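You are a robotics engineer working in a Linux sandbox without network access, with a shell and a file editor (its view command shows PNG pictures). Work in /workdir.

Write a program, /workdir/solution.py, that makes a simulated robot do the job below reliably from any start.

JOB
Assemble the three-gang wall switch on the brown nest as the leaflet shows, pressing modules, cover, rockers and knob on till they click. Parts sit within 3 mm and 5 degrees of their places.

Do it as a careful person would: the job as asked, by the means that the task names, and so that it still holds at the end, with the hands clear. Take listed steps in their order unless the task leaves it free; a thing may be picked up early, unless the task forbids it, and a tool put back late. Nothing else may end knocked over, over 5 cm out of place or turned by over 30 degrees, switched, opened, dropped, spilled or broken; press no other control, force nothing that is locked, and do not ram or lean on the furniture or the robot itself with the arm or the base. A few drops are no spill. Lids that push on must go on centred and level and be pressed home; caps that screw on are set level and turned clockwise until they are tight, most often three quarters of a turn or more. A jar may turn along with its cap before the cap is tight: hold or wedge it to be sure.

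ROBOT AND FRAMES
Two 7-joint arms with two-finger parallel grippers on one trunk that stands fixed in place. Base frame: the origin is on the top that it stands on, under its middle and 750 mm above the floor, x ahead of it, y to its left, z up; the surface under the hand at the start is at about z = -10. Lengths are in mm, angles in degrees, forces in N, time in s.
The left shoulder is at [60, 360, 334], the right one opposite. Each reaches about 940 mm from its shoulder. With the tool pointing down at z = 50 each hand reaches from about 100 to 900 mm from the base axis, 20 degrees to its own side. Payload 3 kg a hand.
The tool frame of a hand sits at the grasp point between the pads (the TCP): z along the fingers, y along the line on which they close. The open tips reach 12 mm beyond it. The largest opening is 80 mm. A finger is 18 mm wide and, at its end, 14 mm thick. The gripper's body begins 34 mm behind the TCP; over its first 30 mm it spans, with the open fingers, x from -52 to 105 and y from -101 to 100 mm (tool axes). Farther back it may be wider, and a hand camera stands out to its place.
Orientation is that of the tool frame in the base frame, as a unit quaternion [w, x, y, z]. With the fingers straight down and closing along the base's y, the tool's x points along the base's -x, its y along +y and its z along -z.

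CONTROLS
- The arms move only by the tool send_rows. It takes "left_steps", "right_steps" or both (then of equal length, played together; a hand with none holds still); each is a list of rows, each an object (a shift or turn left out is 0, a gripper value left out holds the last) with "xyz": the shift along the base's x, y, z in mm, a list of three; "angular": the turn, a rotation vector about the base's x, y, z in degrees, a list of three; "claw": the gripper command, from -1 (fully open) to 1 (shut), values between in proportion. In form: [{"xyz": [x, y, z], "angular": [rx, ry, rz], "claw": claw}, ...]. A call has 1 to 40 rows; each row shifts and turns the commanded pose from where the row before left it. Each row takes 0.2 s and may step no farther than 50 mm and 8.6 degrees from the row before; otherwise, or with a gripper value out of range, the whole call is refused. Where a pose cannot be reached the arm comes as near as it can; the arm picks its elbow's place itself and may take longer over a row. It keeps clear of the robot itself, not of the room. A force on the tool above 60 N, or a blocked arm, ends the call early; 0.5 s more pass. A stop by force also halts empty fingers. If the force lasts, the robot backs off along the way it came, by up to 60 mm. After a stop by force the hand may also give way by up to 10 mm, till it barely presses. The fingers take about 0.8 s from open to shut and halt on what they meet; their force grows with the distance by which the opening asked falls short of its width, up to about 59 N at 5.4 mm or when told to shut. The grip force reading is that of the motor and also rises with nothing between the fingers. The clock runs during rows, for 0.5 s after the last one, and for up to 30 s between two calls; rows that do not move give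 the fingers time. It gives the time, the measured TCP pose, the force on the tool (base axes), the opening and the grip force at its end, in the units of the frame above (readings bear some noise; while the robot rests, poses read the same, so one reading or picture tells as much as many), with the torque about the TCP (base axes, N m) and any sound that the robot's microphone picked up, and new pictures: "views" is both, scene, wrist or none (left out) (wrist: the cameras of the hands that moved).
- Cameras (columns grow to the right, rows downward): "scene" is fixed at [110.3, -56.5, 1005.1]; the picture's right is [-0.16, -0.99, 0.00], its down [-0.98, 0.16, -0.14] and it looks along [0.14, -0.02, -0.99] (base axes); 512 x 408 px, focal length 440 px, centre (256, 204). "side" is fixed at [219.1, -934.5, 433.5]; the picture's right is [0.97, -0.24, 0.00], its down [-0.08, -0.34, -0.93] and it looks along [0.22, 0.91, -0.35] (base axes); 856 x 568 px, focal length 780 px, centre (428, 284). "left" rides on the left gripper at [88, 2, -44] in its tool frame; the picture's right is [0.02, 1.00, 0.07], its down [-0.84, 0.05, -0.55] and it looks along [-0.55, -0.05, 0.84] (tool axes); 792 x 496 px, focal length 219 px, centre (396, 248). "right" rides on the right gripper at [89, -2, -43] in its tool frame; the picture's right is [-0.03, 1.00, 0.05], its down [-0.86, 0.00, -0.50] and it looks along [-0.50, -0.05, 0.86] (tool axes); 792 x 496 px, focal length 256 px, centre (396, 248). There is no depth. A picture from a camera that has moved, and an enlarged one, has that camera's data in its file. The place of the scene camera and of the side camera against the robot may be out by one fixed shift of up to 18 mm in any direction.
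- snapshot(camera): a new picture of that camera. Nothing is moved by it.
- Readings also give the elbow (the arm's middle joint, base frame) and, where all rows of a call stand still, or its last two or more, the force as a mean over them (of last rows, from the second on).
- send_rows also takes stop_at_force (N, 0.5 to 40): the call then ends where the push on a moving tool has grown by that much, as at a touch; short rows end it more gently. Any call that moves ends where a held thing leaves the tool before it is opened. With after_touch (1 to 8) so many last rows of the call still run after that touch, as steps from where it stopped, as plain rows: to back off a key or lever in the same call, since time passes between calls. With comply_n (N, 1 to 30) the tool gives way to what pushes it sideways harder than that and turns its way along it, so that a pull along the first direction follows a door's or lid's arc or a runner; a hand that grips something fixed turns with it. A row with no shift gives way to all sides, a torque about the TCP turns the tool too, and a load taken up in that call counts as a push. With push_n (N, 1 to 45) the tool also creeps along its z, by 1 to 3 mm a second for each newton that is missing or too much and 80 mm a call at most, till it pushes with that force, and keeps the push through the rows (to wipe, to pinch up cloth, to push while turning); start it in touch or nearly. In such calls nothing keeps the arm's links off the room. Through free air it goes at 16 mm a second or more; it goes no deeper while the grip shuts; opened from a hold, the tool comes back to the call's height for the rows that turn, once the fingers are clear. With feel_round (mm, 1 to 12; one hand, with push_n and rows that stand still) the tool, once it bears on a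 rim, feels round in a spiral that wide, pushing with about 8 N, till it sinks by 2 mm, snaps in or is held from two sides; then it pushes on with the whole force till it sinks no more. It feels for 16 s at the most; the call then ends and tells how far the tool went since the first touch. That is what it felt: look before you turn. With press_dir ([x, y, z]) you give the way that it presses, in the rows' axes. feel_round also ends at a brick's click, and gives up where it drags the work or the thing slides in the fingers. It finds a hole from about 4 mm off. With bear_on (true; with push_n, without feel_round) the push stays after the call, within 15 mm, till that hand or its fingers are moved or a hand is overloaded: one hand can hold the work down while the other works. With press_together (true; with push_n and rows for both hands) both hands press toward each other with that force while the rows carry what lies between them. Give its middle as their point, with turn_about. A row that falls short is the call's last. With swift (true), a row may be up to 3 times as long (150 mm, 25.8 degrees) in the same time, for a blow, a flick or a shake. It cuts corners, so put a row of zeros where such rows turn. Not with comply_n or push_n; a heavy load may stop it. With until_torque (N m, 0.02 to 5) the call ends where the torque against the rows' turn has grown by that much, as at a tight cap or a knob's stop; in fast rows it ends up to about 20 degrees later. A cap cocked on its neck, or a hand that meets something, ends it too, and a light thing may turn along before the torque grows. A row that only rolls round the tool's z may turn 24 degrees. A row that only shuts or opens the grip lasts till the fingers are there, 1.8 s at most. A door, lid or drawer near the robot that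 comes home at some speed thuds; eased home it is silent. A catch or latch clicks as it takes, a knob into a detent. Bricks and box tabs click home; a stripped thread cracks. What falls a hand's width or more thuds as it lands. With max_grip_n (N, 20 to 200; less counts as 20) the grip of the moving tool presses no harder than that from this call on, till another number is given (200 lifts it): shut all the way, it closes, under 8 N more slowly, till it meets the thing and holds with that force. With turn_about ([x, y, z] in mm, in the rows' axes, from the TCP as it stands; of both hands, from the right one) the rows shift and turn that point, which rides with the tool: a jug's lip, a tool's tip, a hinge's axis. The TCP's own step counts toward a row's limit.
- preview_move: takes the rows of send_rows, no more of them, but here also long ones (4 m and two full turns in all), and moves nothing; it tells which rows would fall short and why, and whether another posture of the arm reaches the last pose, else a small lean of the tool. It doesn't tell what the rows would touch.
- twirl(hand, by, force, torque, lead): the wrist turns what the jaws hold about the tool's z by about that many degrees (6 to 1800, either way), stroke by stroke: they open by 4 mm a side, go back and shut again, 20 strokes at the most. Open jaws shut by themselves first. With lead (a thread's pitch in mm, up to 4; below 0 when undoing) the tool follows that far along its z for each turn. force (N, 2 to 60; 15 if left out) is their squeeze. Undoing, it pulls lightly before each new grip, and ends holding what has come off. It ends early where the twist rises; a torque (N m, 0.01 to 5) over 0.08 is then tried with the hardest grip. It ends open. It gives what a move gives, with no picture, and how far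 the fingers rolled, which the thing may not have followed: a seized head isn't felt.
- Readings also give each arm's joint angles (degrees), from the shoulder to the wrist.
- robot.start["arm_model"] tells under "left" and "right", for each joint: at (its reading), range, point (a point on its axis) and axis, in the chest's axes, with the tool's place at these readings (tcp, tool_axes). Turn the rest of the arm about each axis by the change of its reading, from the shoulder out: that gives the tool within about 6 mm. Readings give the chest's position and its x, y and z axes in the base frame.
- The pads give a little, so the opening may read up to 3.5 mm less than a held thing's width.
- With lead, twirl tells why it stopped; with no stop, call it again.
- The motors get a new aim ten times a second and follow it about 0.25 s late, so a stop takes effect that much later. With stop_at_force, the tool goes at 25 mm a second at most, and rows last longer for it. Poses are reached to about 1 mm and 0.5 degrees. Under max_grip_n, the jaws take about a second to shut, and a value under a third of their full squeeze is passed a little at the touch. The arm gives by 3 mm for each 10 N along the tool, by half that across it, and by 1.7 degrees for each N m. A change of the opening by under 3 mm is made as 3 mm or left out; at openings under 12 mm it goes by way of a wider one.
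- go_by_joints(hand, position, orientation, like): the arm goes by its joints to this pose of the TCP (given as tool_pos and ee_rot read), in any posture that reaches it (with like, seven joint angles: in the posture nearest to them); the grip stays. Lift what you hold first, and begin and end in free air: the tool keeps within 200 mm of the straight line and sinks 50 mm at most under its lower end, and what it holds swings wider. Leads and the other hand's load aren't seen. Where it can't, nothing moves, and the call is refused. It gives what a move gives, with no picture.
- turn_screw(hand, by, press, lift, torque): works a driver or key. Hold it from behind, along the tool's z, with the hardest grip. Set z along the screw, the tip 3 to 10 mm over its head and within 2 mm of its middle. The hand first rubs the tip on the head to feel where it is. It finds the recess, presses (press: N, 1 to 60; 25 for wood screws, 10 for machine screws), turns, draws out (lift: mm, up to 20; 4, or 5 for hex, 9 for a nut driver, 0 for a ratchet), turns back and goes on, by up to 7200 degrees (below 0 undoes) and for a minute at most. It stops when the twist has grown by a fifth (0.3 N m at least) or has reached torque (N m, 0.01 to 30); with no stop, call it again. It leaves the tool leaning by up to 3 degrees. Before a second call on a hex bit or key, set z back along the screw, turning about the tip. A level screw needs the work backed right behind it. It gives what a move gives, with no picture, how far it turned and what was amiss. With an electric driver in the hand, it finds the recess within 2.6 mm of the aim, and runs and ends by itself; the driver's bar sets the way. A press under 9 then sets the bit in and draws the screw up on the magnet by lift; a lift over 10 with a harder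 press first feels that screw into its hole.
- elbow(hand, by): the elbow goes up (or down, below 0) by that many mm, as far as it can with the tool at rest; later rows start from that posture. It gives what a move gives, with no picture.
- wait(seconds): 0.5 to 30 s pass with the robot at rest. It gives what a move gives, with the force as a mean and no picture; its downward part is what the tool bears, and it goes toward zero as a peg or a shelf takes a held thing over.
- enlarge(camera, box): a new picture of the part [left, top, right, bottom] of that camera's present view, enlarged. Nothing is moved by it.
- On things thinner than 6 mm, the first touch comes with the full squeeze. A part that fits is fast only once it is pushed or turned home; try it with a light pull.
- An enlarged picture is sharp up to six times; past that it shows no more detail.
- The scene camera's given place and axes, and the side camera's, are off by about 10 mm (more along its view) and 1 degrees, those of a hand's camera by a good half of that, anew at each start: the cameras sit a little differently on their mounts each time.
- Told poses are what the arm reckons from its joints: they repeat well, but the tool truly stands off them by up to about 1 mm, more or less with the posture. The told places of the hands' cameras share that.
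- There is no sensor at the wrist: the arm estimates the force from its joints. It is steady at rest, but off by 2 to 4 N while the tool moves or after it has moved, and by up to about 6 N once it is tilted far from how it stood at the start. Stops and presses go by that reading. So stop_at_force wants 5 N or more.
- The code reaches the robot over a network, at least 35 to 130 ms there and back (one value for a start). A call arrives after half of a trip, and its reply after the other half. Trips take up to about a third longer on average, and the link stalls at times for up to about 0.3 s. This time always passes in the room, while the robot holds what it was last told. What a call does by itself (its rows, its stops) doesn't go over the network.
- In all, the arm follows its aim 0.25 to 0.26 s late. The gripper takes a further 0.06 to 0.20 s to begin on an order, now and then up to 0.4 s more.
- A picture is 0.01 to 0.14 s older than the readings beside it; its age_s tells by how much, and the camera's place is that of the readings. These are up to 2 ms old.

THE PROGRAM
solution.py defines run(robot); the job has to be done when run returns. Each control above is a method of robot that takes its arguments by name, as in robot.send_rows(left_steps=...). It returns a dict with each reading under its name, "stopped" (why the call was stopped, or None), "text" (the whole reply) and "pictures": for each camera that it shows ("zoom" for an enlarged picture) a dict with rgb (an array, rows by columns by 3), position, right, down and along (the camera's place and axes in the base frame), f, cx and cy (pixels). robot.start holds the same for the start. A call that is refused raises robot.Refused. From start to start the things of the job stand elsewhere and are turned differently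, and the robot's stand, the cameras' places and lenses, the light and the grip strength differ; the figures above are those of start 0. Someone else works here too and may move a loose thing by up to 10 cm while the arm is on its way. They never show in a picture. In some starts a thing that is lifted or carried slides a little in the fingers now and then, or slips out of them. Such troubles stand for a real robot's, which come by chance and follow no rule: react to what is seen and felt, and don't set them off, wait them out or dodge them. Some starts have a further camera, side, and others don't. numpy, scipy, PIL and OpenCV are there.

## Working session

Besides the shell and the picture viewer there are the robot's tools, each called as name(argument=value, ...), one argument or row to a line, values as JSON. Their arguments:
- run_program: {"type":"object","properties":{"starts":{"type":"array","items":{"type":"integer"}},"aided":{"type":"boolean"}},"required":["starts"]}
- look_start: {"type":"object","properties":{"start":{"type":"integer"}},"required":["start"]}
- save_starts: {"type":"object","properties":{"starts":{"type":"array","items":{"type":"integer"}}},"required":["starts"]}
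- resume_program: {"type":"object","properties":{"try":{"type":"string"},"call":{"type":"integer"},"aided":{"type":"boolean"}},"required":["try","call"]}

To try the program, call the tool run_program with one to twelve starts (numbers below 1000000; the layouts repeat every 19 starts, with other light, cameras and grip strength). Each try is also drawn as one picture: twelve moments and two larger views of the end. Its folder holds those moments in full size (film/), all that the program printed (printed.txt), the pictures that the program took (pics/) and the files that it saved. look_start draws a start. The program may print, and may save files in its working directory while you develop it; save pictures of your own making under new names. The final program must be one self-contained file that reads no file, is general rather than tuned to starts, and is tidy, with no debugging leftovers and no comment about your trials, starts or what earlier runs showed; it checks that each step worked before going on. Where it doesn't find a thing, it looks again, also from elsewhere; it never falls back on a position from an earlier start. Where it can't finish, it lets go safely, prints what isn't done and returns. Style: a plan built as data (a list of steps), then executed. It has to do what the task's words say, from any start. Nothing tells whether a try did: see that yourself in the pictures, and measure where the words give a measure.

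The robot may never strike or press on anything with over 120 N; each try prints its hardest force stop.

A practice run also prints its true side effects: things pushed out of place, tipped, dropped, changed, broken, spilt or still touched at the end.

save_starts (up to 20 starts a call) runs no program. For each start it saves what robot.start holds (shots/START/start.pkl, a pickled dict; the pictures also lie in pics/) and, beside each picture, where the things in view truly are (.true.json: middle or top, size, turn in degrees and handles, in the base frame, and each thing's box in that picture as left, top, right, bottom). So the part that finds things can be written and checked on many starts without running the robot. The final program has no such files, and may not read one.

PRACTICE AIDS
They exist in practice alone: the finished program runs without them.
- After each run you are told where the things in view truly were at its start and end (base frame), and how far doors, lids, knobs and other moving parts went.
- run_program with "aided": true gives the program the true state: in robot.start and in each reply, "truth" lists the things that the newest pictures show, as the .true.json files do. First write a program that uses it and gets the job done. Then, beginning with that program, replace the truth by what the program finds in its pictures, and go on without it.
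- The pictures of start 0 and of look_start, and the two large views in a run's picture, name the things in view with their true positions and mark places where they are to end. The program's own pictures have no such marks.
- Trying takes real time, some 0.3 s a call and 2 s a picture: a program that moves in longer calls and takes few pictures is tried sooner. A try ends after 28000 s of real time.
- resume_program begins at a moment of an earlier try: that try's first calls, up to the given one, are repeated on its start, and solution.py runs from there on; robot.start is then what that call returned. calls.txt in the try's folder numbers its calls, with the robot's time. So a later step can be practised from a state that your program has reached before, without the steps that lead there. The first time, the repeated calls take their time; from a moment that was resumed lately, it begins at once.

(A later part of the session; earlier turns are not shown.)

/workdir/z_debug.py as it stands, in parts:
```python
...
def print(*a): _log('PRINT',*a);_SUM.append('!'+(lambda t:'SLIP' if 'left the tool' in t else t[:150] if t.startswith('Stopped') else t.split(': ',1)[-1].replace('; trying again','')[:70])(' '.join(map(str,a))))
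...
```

```bash
cd /workdir && grep -E "CONFIRM|DROP|DONE|PRINT|SIZE" runs/049_start21/debug.txt | sed -E 's/ +/ /g; s/ module//' | cut -c1-140 | grep -v dropped; grep -n -B8 "STOP" runs/049_start21/debug.txt | grep -B8 -E "STOP.*(60|block|limit|above)" | sed -E 's/ +/ /g' | cut -c1-200 | tail -22
```

```text
 40 CONFIRM nest 0.47 [302.2 4.5 -7.2] yaw-87.6 tilt0.0 -> [302.6 4.9 -7.2] yaw-87.6 tilt0.0
 62 CONFIRM grid frame 0.42 [232.5 165.3 6.2] yaw-94.8 tilt0.0 -> [233. 165.5 5. ] yaw-94.6 tilt0.0
 88 CONFIRM cover frame 0.83 [372.7 155.5 -7.2] yaw8.6 tilt0.0 -> [372.7 155.5 -7.2] yaw8.6 tilt0.0
 88 CONFIRM knob 0.81 [201.2 -91.9 -7.2] yaw23.8 tilt0.0 -> [201.2 -91.9 -7.2] yaw23.8 tilt0.0
 88 CONFIRM red rocker 0.75 [157.8 -56.6 -7.2] yaw-268.2 tilt0.0 -> [157.8 -56.6 -7.2] yaw-268.2 tilt0.0
 92 CONFIRM white rocker 0.69 [ 217.4 -210.8 -7.3] yaw-200.6 tilt0.0 -> [ 219.3 -210.5 -7.1] yaw-200.6 tilt0.0
 96 CONFIRM dimmer 0.62 [ 436.7 -320.1 3.7] yaw-25.8 tilt87.0 -> [ 437.9 -319. 3.8] yaw-26.0 tilt87.0
 103 CONFIRM heater 0.60 [385.4 -51.3 3.7] yaw-15.5 tilt87.0 -> [386.1 -51.2 3.8] yaw-15.3 tilt87.0
 114 CONFIRM light 0.44 [459. -92.7 3.6] yaw-228.0 tilt87.0 -> [460.6 -92.1 3.7] yaw-228.3 tilt87.0
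 115 SIZE 0.9632373736370452
 126 DROP grid frame [-31.9 -32.7 22.3]
 151 CONFIRM grid frame 0.46 [272.4 -73. -0.5] yaw-96.8 tilt9.6 -> [273.3 -73. -1.3] yaw-96.9 tilt8.9
 181 DONE grid frame
 205 DROP dimmer [-0.3 19. 27.7]
 212 CONFIRM dimmer 0.74 [291.1 148.4 10.3] yaw26.1 tilt0.0 -> [291.1 148.4 10.3] yaw26.1 tilt0.0
 262 DONE dimmer
 281 DROP heater [-8.1 -6. 21.2]
 322 CONFIRM heater 0.52 [310.2 -22.2 9. ] yaw-250.8 tilt168.7 -> None
 334 CONFIRM heater 0.76 [302.6 -21.1 49.4] yaw-250.8 tilt7.8 -> [302.6 -21.1 49.4] yaw-250.8 tilt7.8
 391 DONE heater
 428 DROP light [30.7 64.3 25.4]
 485 CONFIRM light 0.34 [332. 90. 10.4] yaw-267.3 tilt0.0 -> None
 512 CONFIRM light 0.56 [331.9 89.8 10.4] yaw-267.3 tilt0.0 -> [332.1 90.2 10.3] yaw-267.5 tilt0.0
 581 DONE light
 593 DROP cover frame [31.7 21. 9. ]
 605 CONFIRM cover frame 0.77 [343.4 20.7 20.3] yaw-250.1 tilt40.6 -> [343.4 20.7 20.3] yaw-250.1 tilt40.6
 659 DONE cover frame
 675 DROP red rocker [ 2.3 26. 9.1]
 693 CONFIRM red rocker 0.53 [315.1 3.9 40.7] yaw84.6 tilt0.0 -> [314.9 4.6 43.3] yaw-96.5 tilt15.6
 726 DONE red rocker
 739 DROP white rocker [-26.6 -6. 20.2]
 745 CONFIRM white rocker 0.89 [197.8 27. -7.1] yaw-254.4 tilt0.0 -> [197.8 27. -7.1] yaw-254.4 tilt0.0
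 783 DONE white rocker
 797 DROP knob [ 13.8 -24.5 23.2]
 859 CONFIRM knob 0.60 [350.1 -43.5 12.6] yaw0.7 tilt101.6 -> None
 888 CONFIRM knob 0.45 [326.8 -59.9 12. ] yaw-252.3 tilt93.1 -> None
 963 CONFIRM knob 0.48 [336.5 70.7 14.9] yaw-224.3 tilt99.2 -> None
 985 CONFIRM knob 0.38 [ 465.3 -207.1 0.2] yaw-76.6 tilt78.1 -> None
1036 CONFIRM knob 0.54 [338. -58.2 21.3] yaw-74.5 tilt95.2 -> None
1065 CONFIRM knob 0.46 [327.3 -59.5 12.2] yaw-74.3 tilt95.2 -> None
1182 CONFIRM knob 0.30 [ 59. -266.5 2.9] yaw-107.6 tilt87.0 -> None
1191 CONFIRM knob 0.26 [ 61.7 -435.2 2.9] yaw-89.6 tilt87.0 -> None
1262 CONFIRM knob 0.44 [321.7 77.8 7.9] yaw-28.0 tilt55.8 -> [321.3 75.4 7.5] yaw-175.2 tilt60.0
1269 PRINT knob: it is not where it was; trying again
1304 CONFIRM knob 0.55 [337. 73.6 15.3] yaw-93.5 tilt85.1 -> None
1343 CONFIRM knob 0.51 [337. 73.6 10.2] yaw-95.2 tilt83.9 -> None
1356 CONFIRM knob 0.85 [298. -16. 53.8] yaw-206.6 tilt85.1 -> [298. -16. 53.8] yaw-206.6 tilt85.1
1399 PRINT knob: the fingers closed to 13 mm instead of 20; trying again
1580 DONE knob
288- 252 send r 4 t310 [304.3, 6.5, 58.1] F [-1.8, 0.9, 7.3] w 14.4 
289- 253 send r 4 t311 [304.4, 6.1, 57.7] F [-2.4, -1.0, 11.8] w 14.4 
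290- 254 send r 4 t313 [304.4, 6.1, 57.6] F [-3.1, -1.2, 14.8] w 14.4 
291- 255 send r 4 t314 [304.6, 6.1, 57.5] F [-4.3, -2.8, 20.4] w 14.4 
292- 256 send r 4 t315 [304.7, 6.2, 57.1] F [-4.0, -3.3, 22.3] w 14.4 
293- 257 send r 4 t317 [304.7, 6.1, 57.0] F [-1.7, -2.6, 24.5] w 14.4 
294- 258 send r 4 t318 [304.6, 6.2, 56.4] F [-2.3, -3.2, 27.6] w 14.4 
295- 259 send r 4 t320 [304.6, 6.2, 56.3] F [-3.3, -4.8, 33.0] w 14.4 
296: 260 send r 4 t321 [304.6, 5.9, 52.1] F [-0.5, 0.9, -0.6] w 14.4 snap STOP stopped in row 4 (right hand): the force on the tool passed its limit at 80 N (the readings are from after the stop); th
```

```bash
cd /workdir && grep -H "passed its limit" runs/*/debug.txt | grep -v 038_start14 | sed -E 's/ +/ /g; s/\(the readings.*//; s/STOP stopped in//; s/the force on the tool passed its//' | cut -c1-170; cat > t1.py <<'E'
import glob,re,collections
D=collections.defaultdict(list)
for f in sorted(glob.glob('runs/*/debug.txt')):
    part=None;prev=None
    for l in open(f):
        m=re.search(r'MOVE (\w+ \w+)',l)
        if m: part=m[1].replace(' left','').replace(' right','')
        m=re.search(r'send . 4  t\d+ \[.*?, .*?, (.*?)\] F \[.*?, .*?, (.*?)\]',l)
        if m:
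            cur=(float(m[1]),float(m[2]))
            if 'snap' in l and prev: D[part].append((round(prev[1]),round(cur[1]),round(prev[0]-cur[0],1)))
            prev=cur
for k,v in D.items(): print(k,len(v),sorted(v)[-7:])
E
python3 t1.py
```

```text
runs/016_start7/debug.txt: 289 send l 1 t319 [326.7, -94.7, 61.9] F [0.1, -0.7, 1.2] w 45.4  row 1 (left hand):  limit at 66 N 
runs/016_start7/debug.txt: 289 PRINT red rocker: stopped in row 1 (left hand):  limit at 66 N 
runs/018_start2/debug.txt: 135 send r 5 {'push_n': 30} t142 [300.5, 4.8, 52.6] F [-0.1, 0.6, 2.2] w 12.3 snap  row 3 (right hand):  limit at 86 N 
runs/018_start2/debug.txt: 181 send r 5 {'push_n': 30} t199 [304.6, -16.8, 51.5] F [0.3, -0.9, 1.0] w 9.7 snap  row 3 (right hand):  limit at 60 N 
runs/018_start7/debug.txt: 139 send r 5 {'push_n': 30} t148 [323.3, -117.6, 58.1] F [-2.7, -1.5, 7.3] w 11.2 snap  row 3 (right hand):  limit at 142 N 
runs/023_start5/debug.txt: 192 send l 1 t215 [283.5, -162.5, 35.2] F [0.1, -0.8, 4.3] w 0.0  row 1 (left hand):  limit at 72 N 
runs/026_start7/debug.txt: 21 send r 21 {'stop_at_force': 6} t33 [413.1, -226.9, 10.9] F [-1.7, 2.0, 0.7] w 30.1 q [ 9 22 5 155 -30 4 44]  row 7 (right hand):  limit at 6
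runs/030_start3/debug.txt: 454 send r 4 t477 [347.0, 32.3, 47.7] F [-0.8, 0.3, 5.8] w 10.0 snap  row 4 (right hand):  limit at 60 N 
runs/033_start8/debug.txt: 118 go_b r 0 t135 [379.9, -236.0, 33.4] F [-0.3, 0.5, 1.2] w 0.0 q [ 12 16 10 152 -34 33 -192] STOP stopped (right hand):  limit at 79 N 
runs/033_start8/debug.txt: 142 send r 1 t176 [388.2, -221.0, 33.9] F [1.1, 0.0, 0.6] w 0.8  row 1 (right hand):  limit at 68 N 
runs/036_start13/debug.txt: 198 send r 4 t182 [344.9, -12.7, 56.3] F [2.4, -0.4, 2.0] w 14.9 snap  row 4 (right hand):  limit at 60 N 
runs/049_start21/debug.txt: 260 send r 4 t321 [304.6, 5.9, 52.1] F [-0.5, 0.9, -0.6] w 14.4 snap  row 4 (right hand):  limit at 80 N 
dimmer module 37 [(30, 19, 3.7), (31, 24, 4.0), (31, 27, 4.1), (32, 31, 2.3), (33, -1, 4.2), (37, 31, 3.9), (46, 22, 10.9)]
heater module 32 [(32, 23, 3.7), (32, 23, 4.2), (33, 24, 3.2), (34, 27, 4.1), (34, 31, 2.7), (38, 33, 3.8), (39, 31, 4.1)]
light module 30 [(28, 22, 4.2), (32, 23, 4.3), (32, 26, 3.4), (34, 28, 4.2), (35, 22, 4.0), (36, 6, 3.4), (37, 32, 3.8)]
cover frame 28 [(33, 34, 0.7), (33, 36, 0.6), (34, 39, 0.8), (36, 40, 0.9), (37, 39, 1.1), (38, 39, 1.1), (39, 41, 0.9)]
red rocker 26 [(30, 32, 0.9), (35, 36, 0.9), (38, 40, 0.9), (38, 40, 1.1), (39, 39, 1.0), (42, 45, 1.0), (42, 45, 1.1)]
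white rocker 24 [(37, 39, 0.8), (37, 40, 1.0), (38, 38, 0.9), (39, 42, 1.1), (39, 43, 1.2), (41, 43, 0.8), (43, 43, 1.0)]
knob 23 [(35, 39, 1.2), (38, 40, 0.9), (39, 39, 1.0), (39, 42, 0.6), (40, 40, 1.0), (40, 42, 1.0), (43, 45, 0.7)]
```

```bash
cd /workdir && wc src/*.py && ls && cat src/f_hand.py
```

```text
   207    908   7542 src/a_geom.py
   211   1362  10132 src/b_shapes.py
   204   1289  10735 src/c_fit.py
   162   1076   8788 src/d_colour.py
   100    646   5311 src/e_chain.py
   231   1128  10704 src/f_hand.py
   120    678   6255 src/g_bench.py
   290   1775  15503 src/h_plan.py
   254   1751  15031 src/i_scout.py
   354   1860  17306 src/j_job.py
  2133  12473 107307 total
col_collect.py
col_eval.py
debug.txt
dev.py
devlib.py
dl.sh
e1.py
ed.py
exp1.py
exp10_tail.py
exp2.py
exp3.py
exp4.py
exp5.py
exp6.py
exp7.py
exp8.py
exp9_tail.py
lv.py
mk.sh
mkx.sh
mont.py
off.py
pics
pm.py
runs
shots
showlog.py
sim.py
sim2.py
solution.py
src
src_bak46
src_v1
start0
t1.py
t2.py
t3.py
t_col.py
t_finger.py
t_finger2.py
t_parts.py
t_parts2.py
t_parts3.py
t_parts4.py
t_static.py
v
x_common.py
x_hand.py
z_debug.py
z_drop.py
# ----------------------------------------------------------------------------------------------
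# The hands and their cameras
# ----------------------------------------------------------------------------------------------

TIP, PAD_MIDDLE = 11.94, 3.25


class Trouble(Exception):
    """Something did not go as planned."""


class Refusal(Trouble):
    """The robot would not carry out a call."""


class Link:
    """The robot's controls, its latest readings and the number of clicks that it has heard."""

    def __init__(self, robot):
        self.robot, self.readings, self.clicks = robot, dict(robot.start), 0

    def call(self, control, **arguments):
        try:
            reply = getattr(self.robot, control)(**arguments)
        except self.robot.Refused as refusal:
            raise Refusal(f"{control} was refused: {refusal}") from refusal
        self.readings.update(reply)
        self.clicks += any(sound in str(reply.get("heard")) for sound in ("snap", "click"))
        return reply


def camera_pose(picture):
    return frame(picture["position"], [picture[axis] for axis in ("right", "down", "along")])


def finger_poses(opening):
    return [turn(z=yaw) @ shift(y=opening / 2) for yaw in (0, 180)]


def finger_points(opening):
    tip = lattice(np.linspace(-8.7, 8.7, 7), np.linspace(0, 14.36, 6), [TIP]).reshape(-1, 3)
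    points = np.vstack([tip, FINGER.points, FINGER.edge_samples[0][::7], KNUCKLE.points])
    return np.vstack([apply(pose, points) for pose in finger_poses(opening)])


def row(a, b):
    return {"xyz": (b[:3, 3] - a[:3, 3]).tolist(), "angular": turn_between(a, b).tolist()}


def apart(a, b):
    """How far two poses lie apart, a degree counting as a millimetre."""
    return max(norm(a[:3, 3] - b[:3, 3]), norm(turn_between(a, b)))


class Hand:
    def __init__(self, link, side):
        self.link, self.side = link, side
        start = link.readings
        self.chain = Chain(start["arm_model"][side], frame(start["chest position"], start["chest axes"]))
        self.shoulder = self.chain.points[0]
        outward = np.sign(self.shoulder[1])
        self.parking = pointing(self.shoulder + [190, 260 * outward, 46], 45 * outward)
        self.bulge = self.shoulder + [58, -39 * outward, 0]     # the end of the parked arm's shoulder joint
        self.lens = start["pictures"][side]
        self.told_mount = self.mount = inv(self.pose) @ camera_pose(self.lens)
        self.casts, self.mat = {side: 0.0, "zoom": 0.0}, None
        self.shunned = []   # tool poses that did not work out

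    def reading(self, name):
        return np.array(self.link.readings[f"{self.side}_{name}"])

    @property
    def pose(self):
        return frame(self.reading("tool_pos"), Rotation.from_quat(np.roll(self.reading("ee_rot"), -1)).as_matrix().T)

    @property
    def opening(self):
        return float(self.reading("width"))

    def send(self, rows, **options):
        """Plays the rows and tells why they were stopped, if they were."""
        for first in range(0, len(rows), 40):
            reply = self.link.call("send_rows", **{f"{self.side}_steps": rows[first:first + 40]}, **options)
            if reply["stopped"]:
                return reply["stopped"]
        return None

    def rows(self, poses, pace):
        rows = []
        for a, b in itertools.pairwise([self.pose, *poses]):
            count = int(max(norm(b[:3, 3] - a[:3, 3]) / pace, norm(turn_between(a, b)) / 8.4)) + 1
            rows += [row(a, blend(a, b, 1 / count))] * count
        return rows

    def move(self, *poses, pace=35, within=2.0):
        """Goes through the poses in free air and comes to rest at the last one."""
        stopped = self.send(self.rows(poses, pace) + [{}])
        for _ in range(3):
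            if stopped or apart(self.pose, poses[-1]) <= within:
                break
            stopped = self.send(self.rows(poses[-1:], pace))
        if stopped:
            raise Trouble(stopped)
        if apart(self.pose, poses[-1]) > within + 2:
            raise Trouble(f"the {self.side} hand fell short of its aim")

    def line_up(self, pose, points, within):
        """Corrects the hand till these points of the tool frame stand right over where the pose has them."""
        for tolerance in np.linspace(within, 2.2 * within, 12):
            if norm((apply(pose, points) - apply(self.pose, points))[:, :2]).max() < tolerance:
                return
            self.send([row(self.pose, blend(self.pose, shift(z=self.pose[2, 3] - pose[2, 3]) @ pose, 0.8))])

    def feel_toward(self, poses, pace, force):
        """Goes through the poses till the push has grown by that force; tells whether it touched."""
        return self.send(self.rows(poses, pace), stop_at_force=force) is not None

    def push_down(self, force, floor, drag=0.0):
        """Goes down slowly, yielding sideways, till something clicks or the push or the height is reached.

        drag: a level shift to make as soon as the tool bears on something.
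        """
        clicks, at_rest, push = self.link.clicks, self.reading("ft_force"), np.zeros(3)
        for _ in range(40):
            if self.link.clicks > clicks or push[2] > force or self.pose[2, 3] < floor + 0.5:
                return
            aside = 0.06 * push[:2] * (push[2] > 8)
            if push[2] > 4:
                aside, drag = aside + drag, 0.0
            if self.send([{"xyz": (np.append(aside, max(floor - self.pose[2, 3], -1.6)) / 4).tolist()}] * 4):
                return
            push = self.reading("ft_force") - at_rest

    def rise(self, height):
        self.send(self.rows([shift(z=height) @ self.pose], 20))

    def swing(self, postures, stride):
        """Goes straight up to the first posture and by its joints through the others. Tells whether it could."""
        first, last = self.chain.state(postures[[0, -1]])[0]
        if apart(self.pose, first) > 10:
            self.move(first, pace=20, within=np.inf)
        if apart(self.pose, first) < 15:
            for start, goal in itertools.pairwise(postures):
                if not self.hop(start, goal, stride):
                    break
        return apart(self.pose, last) < 15

    def hop(self, start, goal, stride):
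        """Goes from one posture to another and tells whether it could.

        A hop that is far or is refused is made by halves, and at last by rows.
        """
        span, middle, tool = np.abs(goal - start).max(), (start + goal) / 2, self.chain.tool_at(goal)
        if span < 70 and apart(self.pose, tool) < stride:
            quaternion = np.roll(Rotation.from_matrix(tool[:3, :3]).as_quat(), 1)
            with suppress(Refusal):
                reply = self.link.call("go_by_joints", hand=self.side, position=tool[:3, 3].tolist(),
                                       orientation=quaternion.tolist(), like=goal.tolist())
                if reply["stopped"]:
                    raise Trouble(reply["stopped"])
                return True
        if span > 12:
            return self.hop(start, middle, stride) and self.hop(middle, goal, stride)
        self.move(tool, pace=15, within=np.inf)
        return apart(self.pose, tool) < 15

    def can_reach(self, pose):
        preview = self.link.call("preview_move", **{f"{self.side}_steps": self.rows([pose], 30)})
        return "every row is in reach" in preview["text"]

    def set_opening(self, opening):
        if abs(opening - self.opening) > 1:
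            self.send([{"claw": float(np.clip(1 - opening / 40, -1, 1))}, {}], max_grip_n=30)

    def holds(self):
        """Whether something stays between the shut fingers."""
        self.send([{}] * 5)
        return self.opening > 3

    def screens(self):
        fingers = [(shape, self.pose @ pose) for pose in finger_poses(self.opening) for shape in (FINGER, KNUCKLE)]
        return [*fingers, (PALM, self.pose)]

    def view(self, picture, tool, cast=0.0):
        return View(picture["rgb"], tool @ self.mount, picture["f"], (picture["cx"] - 0.5, picture["cy"] - 0.5),
                    self.screens(), cast, self.mat)

    def look(self, points=None, margin=0.0):
        """A new view from the hand's camera, enlarged to these points and a margin if they are given."""
        if points is None:
            name, reply = self.side, self.link.call("snapshot", camera=self.side)
        else:
            whole = self.view(self.lens, self.pose)
            pixels = whole.project(np.vstack([points + margin * way for way in (*np.eye(3), *-np.eye(3))]))
            pixels = np.clip(pixels, 0, whole.size)
            half = whole.size / 2 * np.clip((np.ptp(pixels, axis=0) / whole.size).max(), 1 / 6, 1)
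            centre = np.clip((pixels.min(0) + pixels.max(0)) / 2, half, whole.size - half)
            corners = np.concatenate([centre - half, centre + half]).round().astype(int).tolist()
            name, reply = "zoom", self.link.call("enlarge", camera=self.side, box=corners)
        picture = reply["pictures"][name]
        return self.view(picture, camera_pose(picture) @ inv(self.told_mount), self.casts[name])

    def calibrate(self):
        """Finds how the camera truly sits, and its colour cast, from the fingers seen against the mat."""
        sights = []
        for opening, groups in ((80, (slice(0, 1), slice(1, 2))), (30, (slice(0, 2),))):
            self.set_opening(opening)
            fingers = finger_poses(self.opening)
            for group in groups:
                view = self.look(np.vstack([apply(self.pose @ pose, FINGER.points) for pose in fingers[group]]), 14)
                view.pose, view.screens = np.eye(4), []
                sights += [(view, FINGER, lambda by, pose=pose: inv(nudge(self.told_mount, by)) @ pose)
                           for pose in fingers]
        correction, quality = align(sights, (14, 14, 14, 1.2, 1.2, 1.2, 0), 14)
        if quality < 0.45:
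            return False
        self.mount = nudge(self.told_mount, correction)
        whole, part = self.look(), sights[-1][0]
        part.pose = whole.pose
        pixels = lattice(*(np.arange(0.0, length, 3) for length in whole.size)).reshape(-1, 2)
        white = np.any([render(whole, FINGER, self.pose @ pose, pixels) > 0 for pose in fingers], 0)
        whole.cast = np.median(whole.tones(pixels[white]), 0)
        tones = whole.tones(pixels)
        mat = np.median(tones[(tones[:, 0] < -0.15) & (tones[:, 0] + tones[:, 1] < -0.25)], 0)
        whole.cast[2] += mat[2]
        same_pixels = whole.project(part.pose[:3, 3] + part.rays(pixels))
        self.casts = {self.side: whole.cast, "zoom": np.median(part.tones(pixels) - whole.tones(same_pixels), 0)}
        self.mat = mat[:2]
        return True
```

```bash
cd /workdir && cat src/j_job.py
```

```text
# ----------------------------------------------------------------------------------------------
# The job
# ----------------------------------------------------------------------------------------------

COVER_SEAT, ROCKER_SEAT, KNOB_SEAT = GRID_TOP - 3.9, GRID_TOP + 5, GRID_TOP + 10.75
ROUNDS, PRESSES = 24, 3
LIGHT_PUSH, FULL_PUSH = 18, 49


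@dataclass(frozen=True)
class Step:
    part: str
    slot: int       # -1 is left, 1 is right
    height: float   # of the part's seat over the nest's foot
    entry: float    # how far over its seat the part begins to engage
    slant: float = 5.0      # how far it may lean and still go home under a push
    hooks: bool = False     # whether it goes on with one edge first
    clicks: bool = True


def make_plan(modules, caps):
    """The leaflet's steps, given the modules and the parts on them from left to right."""
    return [Step("grid frame", 0, BAR_TOP, 5, clicks=False),
            *(Step(modules[slot + 1], slot, GRID_TOP, 18.2, slant=16) for slot in (0, 1, -1)),
            Step("cover frame", 0, COVER_SEAT, 10, hooks=True),
            *(Step(name, caps.index(name) - 1, ROCKER_SEAT, 5) for name in ("red rocker", "white rocker")),
            Step("knob", caps.index("knob") - 1, KNOB_SEAT, 9, slant=10)]


@dataclass
class Load:
    part: Thing
    hold: np.ndarray    # the tool's pose in the held part's frame
    width: float
    origin: np.ndarray  # where the part lay


class Job:
    def __init__(self, robot):
        self.link = Link(robot)
        self.arms = Arms(self.link)
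        self.bench, self.scout, self.planner = self.arms.bench, Scout(self.arms), Planner(self.arms)
        self.plan, self.load = [], None

    def get_ready(self):
        """Calibrates the cameras high over the bench, maps it and feels for the table's height."""
        for hand in self.arms.hands:
            hand.move(shift(-30, 0, 390 - hand.pose[2, 3]) @ hand.pose, within=5)
        for hand in self.arms.hands:
            for yaw in (0, 30, -30):
                hand.move(pointing(hand.shoulder + [340, 0, 46], yaw, 55), within=5)
                if hand.calibrate():
                    break
            else:
                raise Trouble(f"the {hand.side} camera does not show its fingers")
        self.arms.left.move(self.arms.left.parking, within=5)
        self.scout.survey()
        self.feel_table()

    def feel_table(self):
        bench = self.bench
        room = VOXEL * ndimage.distance_transform_edt(bench.bare)
        cost = norm(COARSE_PLACES - [350, -100]) + 10 * np.maximum(60 - room, 0)
        spots = COARSE_PLACES.reshape(-1, 2)[np.argsort(cost, None)[:600:20]]
        self.arms.go_to_any([pointing((*spot, bench.table + TIP + 50)) for spot in spots], np.linspace(0, 2, len(spots)))
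        hand = self.arms.active
        hand.move(shift(z=-32) @ hand.pose)
        if not hand.feel_toward([shift(z=-40) @ hand.pose], 2, 6):
            raise Trouble("the table was not felt")
        bench.table = hand.pose[2, 3] - TIP - 0.4
        hand.rise(50)

    def find_things(self):
        """Finds the nest and by it the size of things, then the grid with its stand, then the other parts."""
        bench, scout = self.bench, self.scout
        nest, grid, stand = bench.nest, bench.things["grid frame"], bench.stand
        self.need(nest)
        scout.look_from(nest.middle, 230, tilts=(20, 35))
        view = scout.view(nest, apply(nest.pose, nest.shape.points), 10)
        nest.pose, _ = fit_pose([view], nest.shape, nest.pose, (6, 6, 0, 0, 0, 3, 3), 8)
        bench.size = size_of(nest.pose)
        self.need(grid)
        if grid.pose[2, 3] > bench.table + STAND_TOP / 2:
            under = shift(z=bench.table - grid.pose[2, 3]) @ grid.pose
            view = scout.view(stand, apply(under, stand.shape.points), 15)
            stand.pose, _ = fit_pose([view], stand.shape, under, (11, 11, 0, 0, 0, 9, 0), 13)
        scout.find(*bench.things.values())

    def need(self, thing):
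        for _ in range(2):
            self.scout.find(thing)
        if thing.pose is None:
            raise Trouble(f"the {thing.name} was not found")

    def seat(self, step):
        return rigid(self.bench.nest.pose @ shift(step.slot * SLOT_PITCH, 0, step.height))

    def lies_within(self, step, beside, over, turned):
        """Whether the part lies no farther than that beside its seat and over it, and is turned no more."""
        part, seat = self.bench.things[step.part], self.seat(step)
        offset = apply(inv(seat), part.pose[:3, 3])
        return (norm(offset[:2]) < beside and abs(offset[2]) < over
                and norm(turn_between(part.nearest_alike(seat, part.pose), rigid(part.pose))) < turned)

    def carry_out(self, step):
        """Brings the part to its seat and presses it home, going by what is seen and heard after each action."""
        part, presses = self.bench.things[step.part], 0
        self.link.clicks = 0
        for _ in range(ROUNDS):
            self.need(part)
            silent = step.clicks and not self.link.clicks
            home = self.lies_within(step, 4, 3.5, 10) if self.link.clicks else self.lies_within(step, 2, 2.5, 4)
            if home and (not silent or presses == PRESSES):
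                part.pose, part.seated = self.seat(step) @ grow(self.bench.size), True
                if silent:
                    print(f"The {part.name} sits in its place, but no click was heard.")
                return
            try:
                if presses < PRESSES and self.lies_within(step, 5, step.entry + 1, step.slant):
                    presses += 1
                    self.press(part, step)
                else:
                    presses = 0
                    if not self.bring(step):
                        self.make_room(part)
            except Trouble as trouble:
                print(f"{part.name}: {trouble}; trying again")
                self.let_go()
        raise Trouble(f"the {part.name} could not be fitted")

    def bring(self, step, due=True):
        """Takes the part to its seat or to where it lies handier. Tells whether a hand could get at it."""
        part = self.bench.things[step.part]
        move = self.reach_for(part, self.seat(step), due)
        if move is None:
            return False
        self.pick(part, move)
        self.carry(move.goal)
        if move.to_seat:
            self.insert(part, step)
            self.release()
            self.inspect(part, step)
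        else:
            self.measure_hold(part, self.scout.view(part, apply(self.held_pose(), part.shape.points), 10))
            self.lower(move.goal)
            rest = self.planner.settled(part, self.held_pose())
            topples = norm(turn_between(move.goal, rigid(rest))) > TOPPLE
            self.release(topples)
            part.pose = None if topples else rest
        return True

    def reach_for(self, part, seat, due):
        """Brings a hand over the part, sees that it still lies there and returns the move to make, if there is one."""
        for _ in range(4):
            move = self.planner.next_move(part, seat, due)
            if move is None:
                return None
            move.hand.set_opening(move.grip.width + 2 * PLAY)
            before = part.pose
            if not self.scout.check(part):
                move.hand.shunned.append(move.take)
                raise Trouble("it is not where it was")
            part.pose = part.nearest_alike(part.pose, before)
            if apart(rigid(before), rigid(part.pose)) < 4:
                return replace(move, take=rigid(part.pose) @ move.grip.hold)
        raise Trouble("it cannot be measured well")

    def make_room(self, part):
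        """Looks again for a part that cannot be gripped and, if it truly lies so, lays a neighbour aside."""
        before, part.pose = part.middle, None
        self.scout.find(part)
        if part.pose is None or norm(part.middle - before) > 6:
            return
        gaps = {name: norm(thing.middle - before) - thing.shape.radius for name, thing in self.bench.things.items()
                if thing.pose is not None and not thing.seated and thing is not part}
        near = sorted((step for step in self.plan if gaps.get(step.part, np.inf) < 120), key=lambda step: gaps[step.part])
        if not any(self.bring(step, due=False) for step in near):
            raise Trouble("no hand can grip it where it lies")

    def pick(self, part, move):
        hand = move.hand
        over = shift(z=apply(part.pose, part.shape.points)[:, 2].max() + TIP + 6 - move.take[2, 3]) @ move.take
        hand.move(over)
        hand.line_up(over, [(0, 0, 0)], 0.5)
        if hand.feel_toward([shift(z=move.take[2, 3] - hand.pose[2, 3]) @ hand.pose], 4, 7):
            if hand.pose[2, 3] > move.take[2, 3] + max(move.grip.bite - 0.5, 2):
                hand.shunned.append(move.take)
                raise Trouble("the fingers met something")
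        hand.set_opening(0)
        if not -3.5 < hand.opening - move.grip.width < 3.5:
            raise Trouble(f"the fingers closed to {hand.opening:.0f} mm instead of {move.grip.width:.0f}")
        miss = apply(inv(move.take), hand.pose[:3, 3]) * [1, 0, 1]
        self.load = Load(part, move.grip.hold @ shift(*miss), hand.opening, rigid(part.pose))
        part.pose = None

    def held_pose(self):
        return self.arms.active.pose @ inv(self.load.hold) @ grow(self.bench.size)

    def carry(self, goal):
        part, hold, size = self.load.part, self.load.hold, self.bench.size
        hover = hover_height(part, goal, size, self.bench.relief(floor=UNSEEN))
        if not self.arms.go(self.arms.active, goal @ hold, hover, [load_points(part, hold, size)]):
            raise Trouble("there is no way to carry it")

    def measure_hold(self, part, view):
        """Sees how the part sits in the fingers."""
        hand, hold = self.arms.active, self.load.hold
        tool, held = view.pose @ inv(hand.mount), inv(hold) @ grow(self.bench.size)
        change, quality = align([(view, part.shape, lambda by: tool @ nudge(np.eye(4), by) @ held)],
                                (7, 0.4, 7, 3, 12, 2, 0), 9)
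        held = nudge(np.eye(4), change) @ held
        if quality < 0.35 or hand.opening < self.load.width - 3 or not colours_fit(view, part.shape, tool @ held):
            raise Trouble("it does not show in the fingers")
        self.load.hold = inv(part.nearest_alike(rigid(held), inv(hold)))

    def aim(self, part, step):
        """Lines the held part up over its seat, by views that show both.

        Returns the seat and how far over it the part must be let go for the fingers to stay clear.
        """
        hand = self.arms.active
        for look in range(5):
            view = self.scout.view_of_work(part, self.held_pose())
            self.measure_hold(part, view)
            self.scout.follow_work(view)
            seat = part.nearest_alike(self.seat(step), self.held_pose())
            gap = release_gaps((seat @ self.load.hold)[None], self.load.width, self.bench.relief())[0]
            if gap > part.drop + 1.5:
                raise Trouble("it has slid in the fingers")
            over = shift(z=max(step.entry * self.bench.size, gap) + 2.5) @ seat @ self.load.hold
            if look and apart(over, hand.pose) < 1.5:
                break
            hand.move(shift(z=max(hand.pose[2, 3] - over[2, 3], 0)) @ over, pace=10)
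            if hand.feel_toward([over], 4, 8):
                hand.rise(6)
        hand.line_up(over, apply(inv(self.load.hold), 0.7 * part.shape.points * [1, 1, 0]), 0.25)
        return seat, gap

    def insert(self, part, step):
        """Sets the held part in as deep as the fingers allow; aims anew if it comes down beside its seat."""
        hand = self.arms.active
        for _ in range(4):
            seat, gap = self.aim(part, step)
            if step.hooks:
                self.hook_on(shift(z=step.entry * self.bench.size) @ seat)
            floor = (seat @ self.load.hold)[2, 3] + gap - step.hooks
            hand.push_down(LIGHT_PUSH, floor)
            if not self.link.clicks and hand.pose[2, 3] > floor + 2.5:
                self.measure_hold(part, self.scout.view_of_work(part, self.held_pose()))
            if self.link.clicks or norm((self.held_pose() - seat)[:2, 3]) < 2.5:
                return
            hand.rise(15)
        raise Trouble("it does not go in")

    def hook_on(self, level):
        """Dips the held frame's far edge behind the modules and draws it against them, so the near edge clears them."""
        hold = self.load.hold
        far = -np.copysign(1, hold[1, 3])
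        dipped = shift(y=-far * WINDOW / 2) @ turn(x=-far * 4) @ shift(y=far * WINDOW / 2)
        stages = (shift(0, 1.5 * far, 2.5), shift(y=1.5 * far) @ dipped, shift(y=-1.8 * far) @ dipped,
                  shift(0, -1.5 * far, -2))
        self.arms.active.feel_toward([level @ stage @ hold for stage in stages], 0.8, 14)

    def lower(self, goal):
        """Lowers the held part straight down till it touches or is level with its goal."""
        hand = self.arms.active
        hand.feel_toward([shift(z=(goal @ self.load.hold)[2, 3] - hand.pose[2, 3]) @ hand.pose], 2, 9)

    def release(self, topples=False):
        hand, part = self.arms.active, self.load.part
        part.settle(self.held_pose())
        hand.set_opening(self.load.width + (20 if topples else 2 * PLAY))
        self.load = None
        if topples:
            hand.feel_toward(retreat(hand.pose, self.bench.table), 4, 12)
        hand.rise(30)

    def inspect(self, part, step):
        """Sees how the part lies on its seat; forgets its pose if it is not there."""
        seat = part.nearest_alike(self.seat(step) @ grow(self.bench.size), part.pose)
        view = self.scout.view_of_work(part, shift(z=3) @ seat)
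        level = [fit_pose([view], part.shape, seat, (2, 2, 4, 0, 0, 2, 0), 4)]
        askew = [fit_pose([view], part.shape, pose, (3, 3, 6, 8, 8, 3, 0), 6)
                 for pose in (seat, shift(z=step.entry / 2) @ seat, part.pose)]
        quality, pose = better(*(best_of(fit[::-1] for fit in fits if colours_fit(view, part.shape, fit[0]))
                                 for fits in (level, askew)))
        part.pose = pose if quality > 0.4 else None
        self.scout.follow_work(view)

    def press(self, part, step):
        """Sets the fingertips on the part, draws it straight and presses harder and harder till it clicks."""
        bench, seat = self.bench, self.seat(step)
        others, alone = bench.relief(part), bench.relief_of(part.shape, seat @ grow(bench.size))
        options = []
        for (rank, push), yaw, side in itertools.product(enumerate(part.pushes), (0, 180), (-1, 1)):
            fingers = finger_points(push.opening * bench.size)
            tool = seat @ pointing((side * push.offset, 0, 0), push.yaw + yaw)
            tool = shift(z=-alone.headroom(apply(tool, fingers), 0)) @ tool
            if others.headroom(apply(tool, fingers), 0) > 0.3:
                options.append((tool, push.opening * bench.size, 2 * rank))
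        tools, openings, ranks = zip(*options)
        index = self.arms.go_to_any(tools, np.array(ranks), step.entry + 16)
        hand, tool = self.arms.active, tools[index]
        hand.set_opening(openings[index])
        tips = apply(tool, [0, 0, TIP])
        amiss = apply(rigid(part.nearest_alike(part.pose, seat)) @ inv(seat), tips) - tips
        over = shift(z=7) @ shift(*amiss) @ tool
        hand.feel_toward([over], 4, 6)
        hand.line_up(over, [(0, 0, 0)], 0.6)
        hand.push_down(FULL_PUSH if step.clicks else LIGHT_PUSH, tool[2, 3] - 4, -1.3 * amiss[:2])
        hand.rise(45)
        self.inspect(part, step)

    def put_back(self):
        """Sets the held part down where it came from, or else on a free spot."""
        bench, hand, part, origin = self.bench, self.arms.active, self.load.part, self.load.origin
        goals = [origin] + [rigid(part.shape.resting(origin @ grow(bench.size), spot, bench.table))
                            for spot in bench.free_spots(part, 4)]
        for goal in goals:
            with suppress(Trouble):
                if hand.holds():
                    self.carry(goal)
                break
        if hand.holds():
            self.lower(goal)
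            self.release()

    def let_go(self):
        """Puts back what the hand still holds, and takes the fingers clear."""
        hand = self.arms.active
        if self.load is not None:
            hand.rise(15)
            self.put_back()
        if self.load is not None:
            self.load.part.last_place, self.load = hand.pose[:3, 3], None
        if hand.pose[2, 3] < self.bench.table + 110:
            hand.set_opening(hand.opening + PLAY)
            hand.rise(20)


def run(robot):
    job = Job(robot)
    try:
        job.get_ready()
        job.plan = make_plan(*job.scout.read_leaflet())
        job.find_things()
        for step in job.plan:
            job.carry_out(step)
    except Trouble as trouble:
        left = [name for name, thing in job.bench.things.items() if thing.pinches and not thing.seated]
        print(f"Stopped because {trouble}. Not fitted: {', '.join(left)}.")
    with suppress(Trouble):
        job.arms.park()
```

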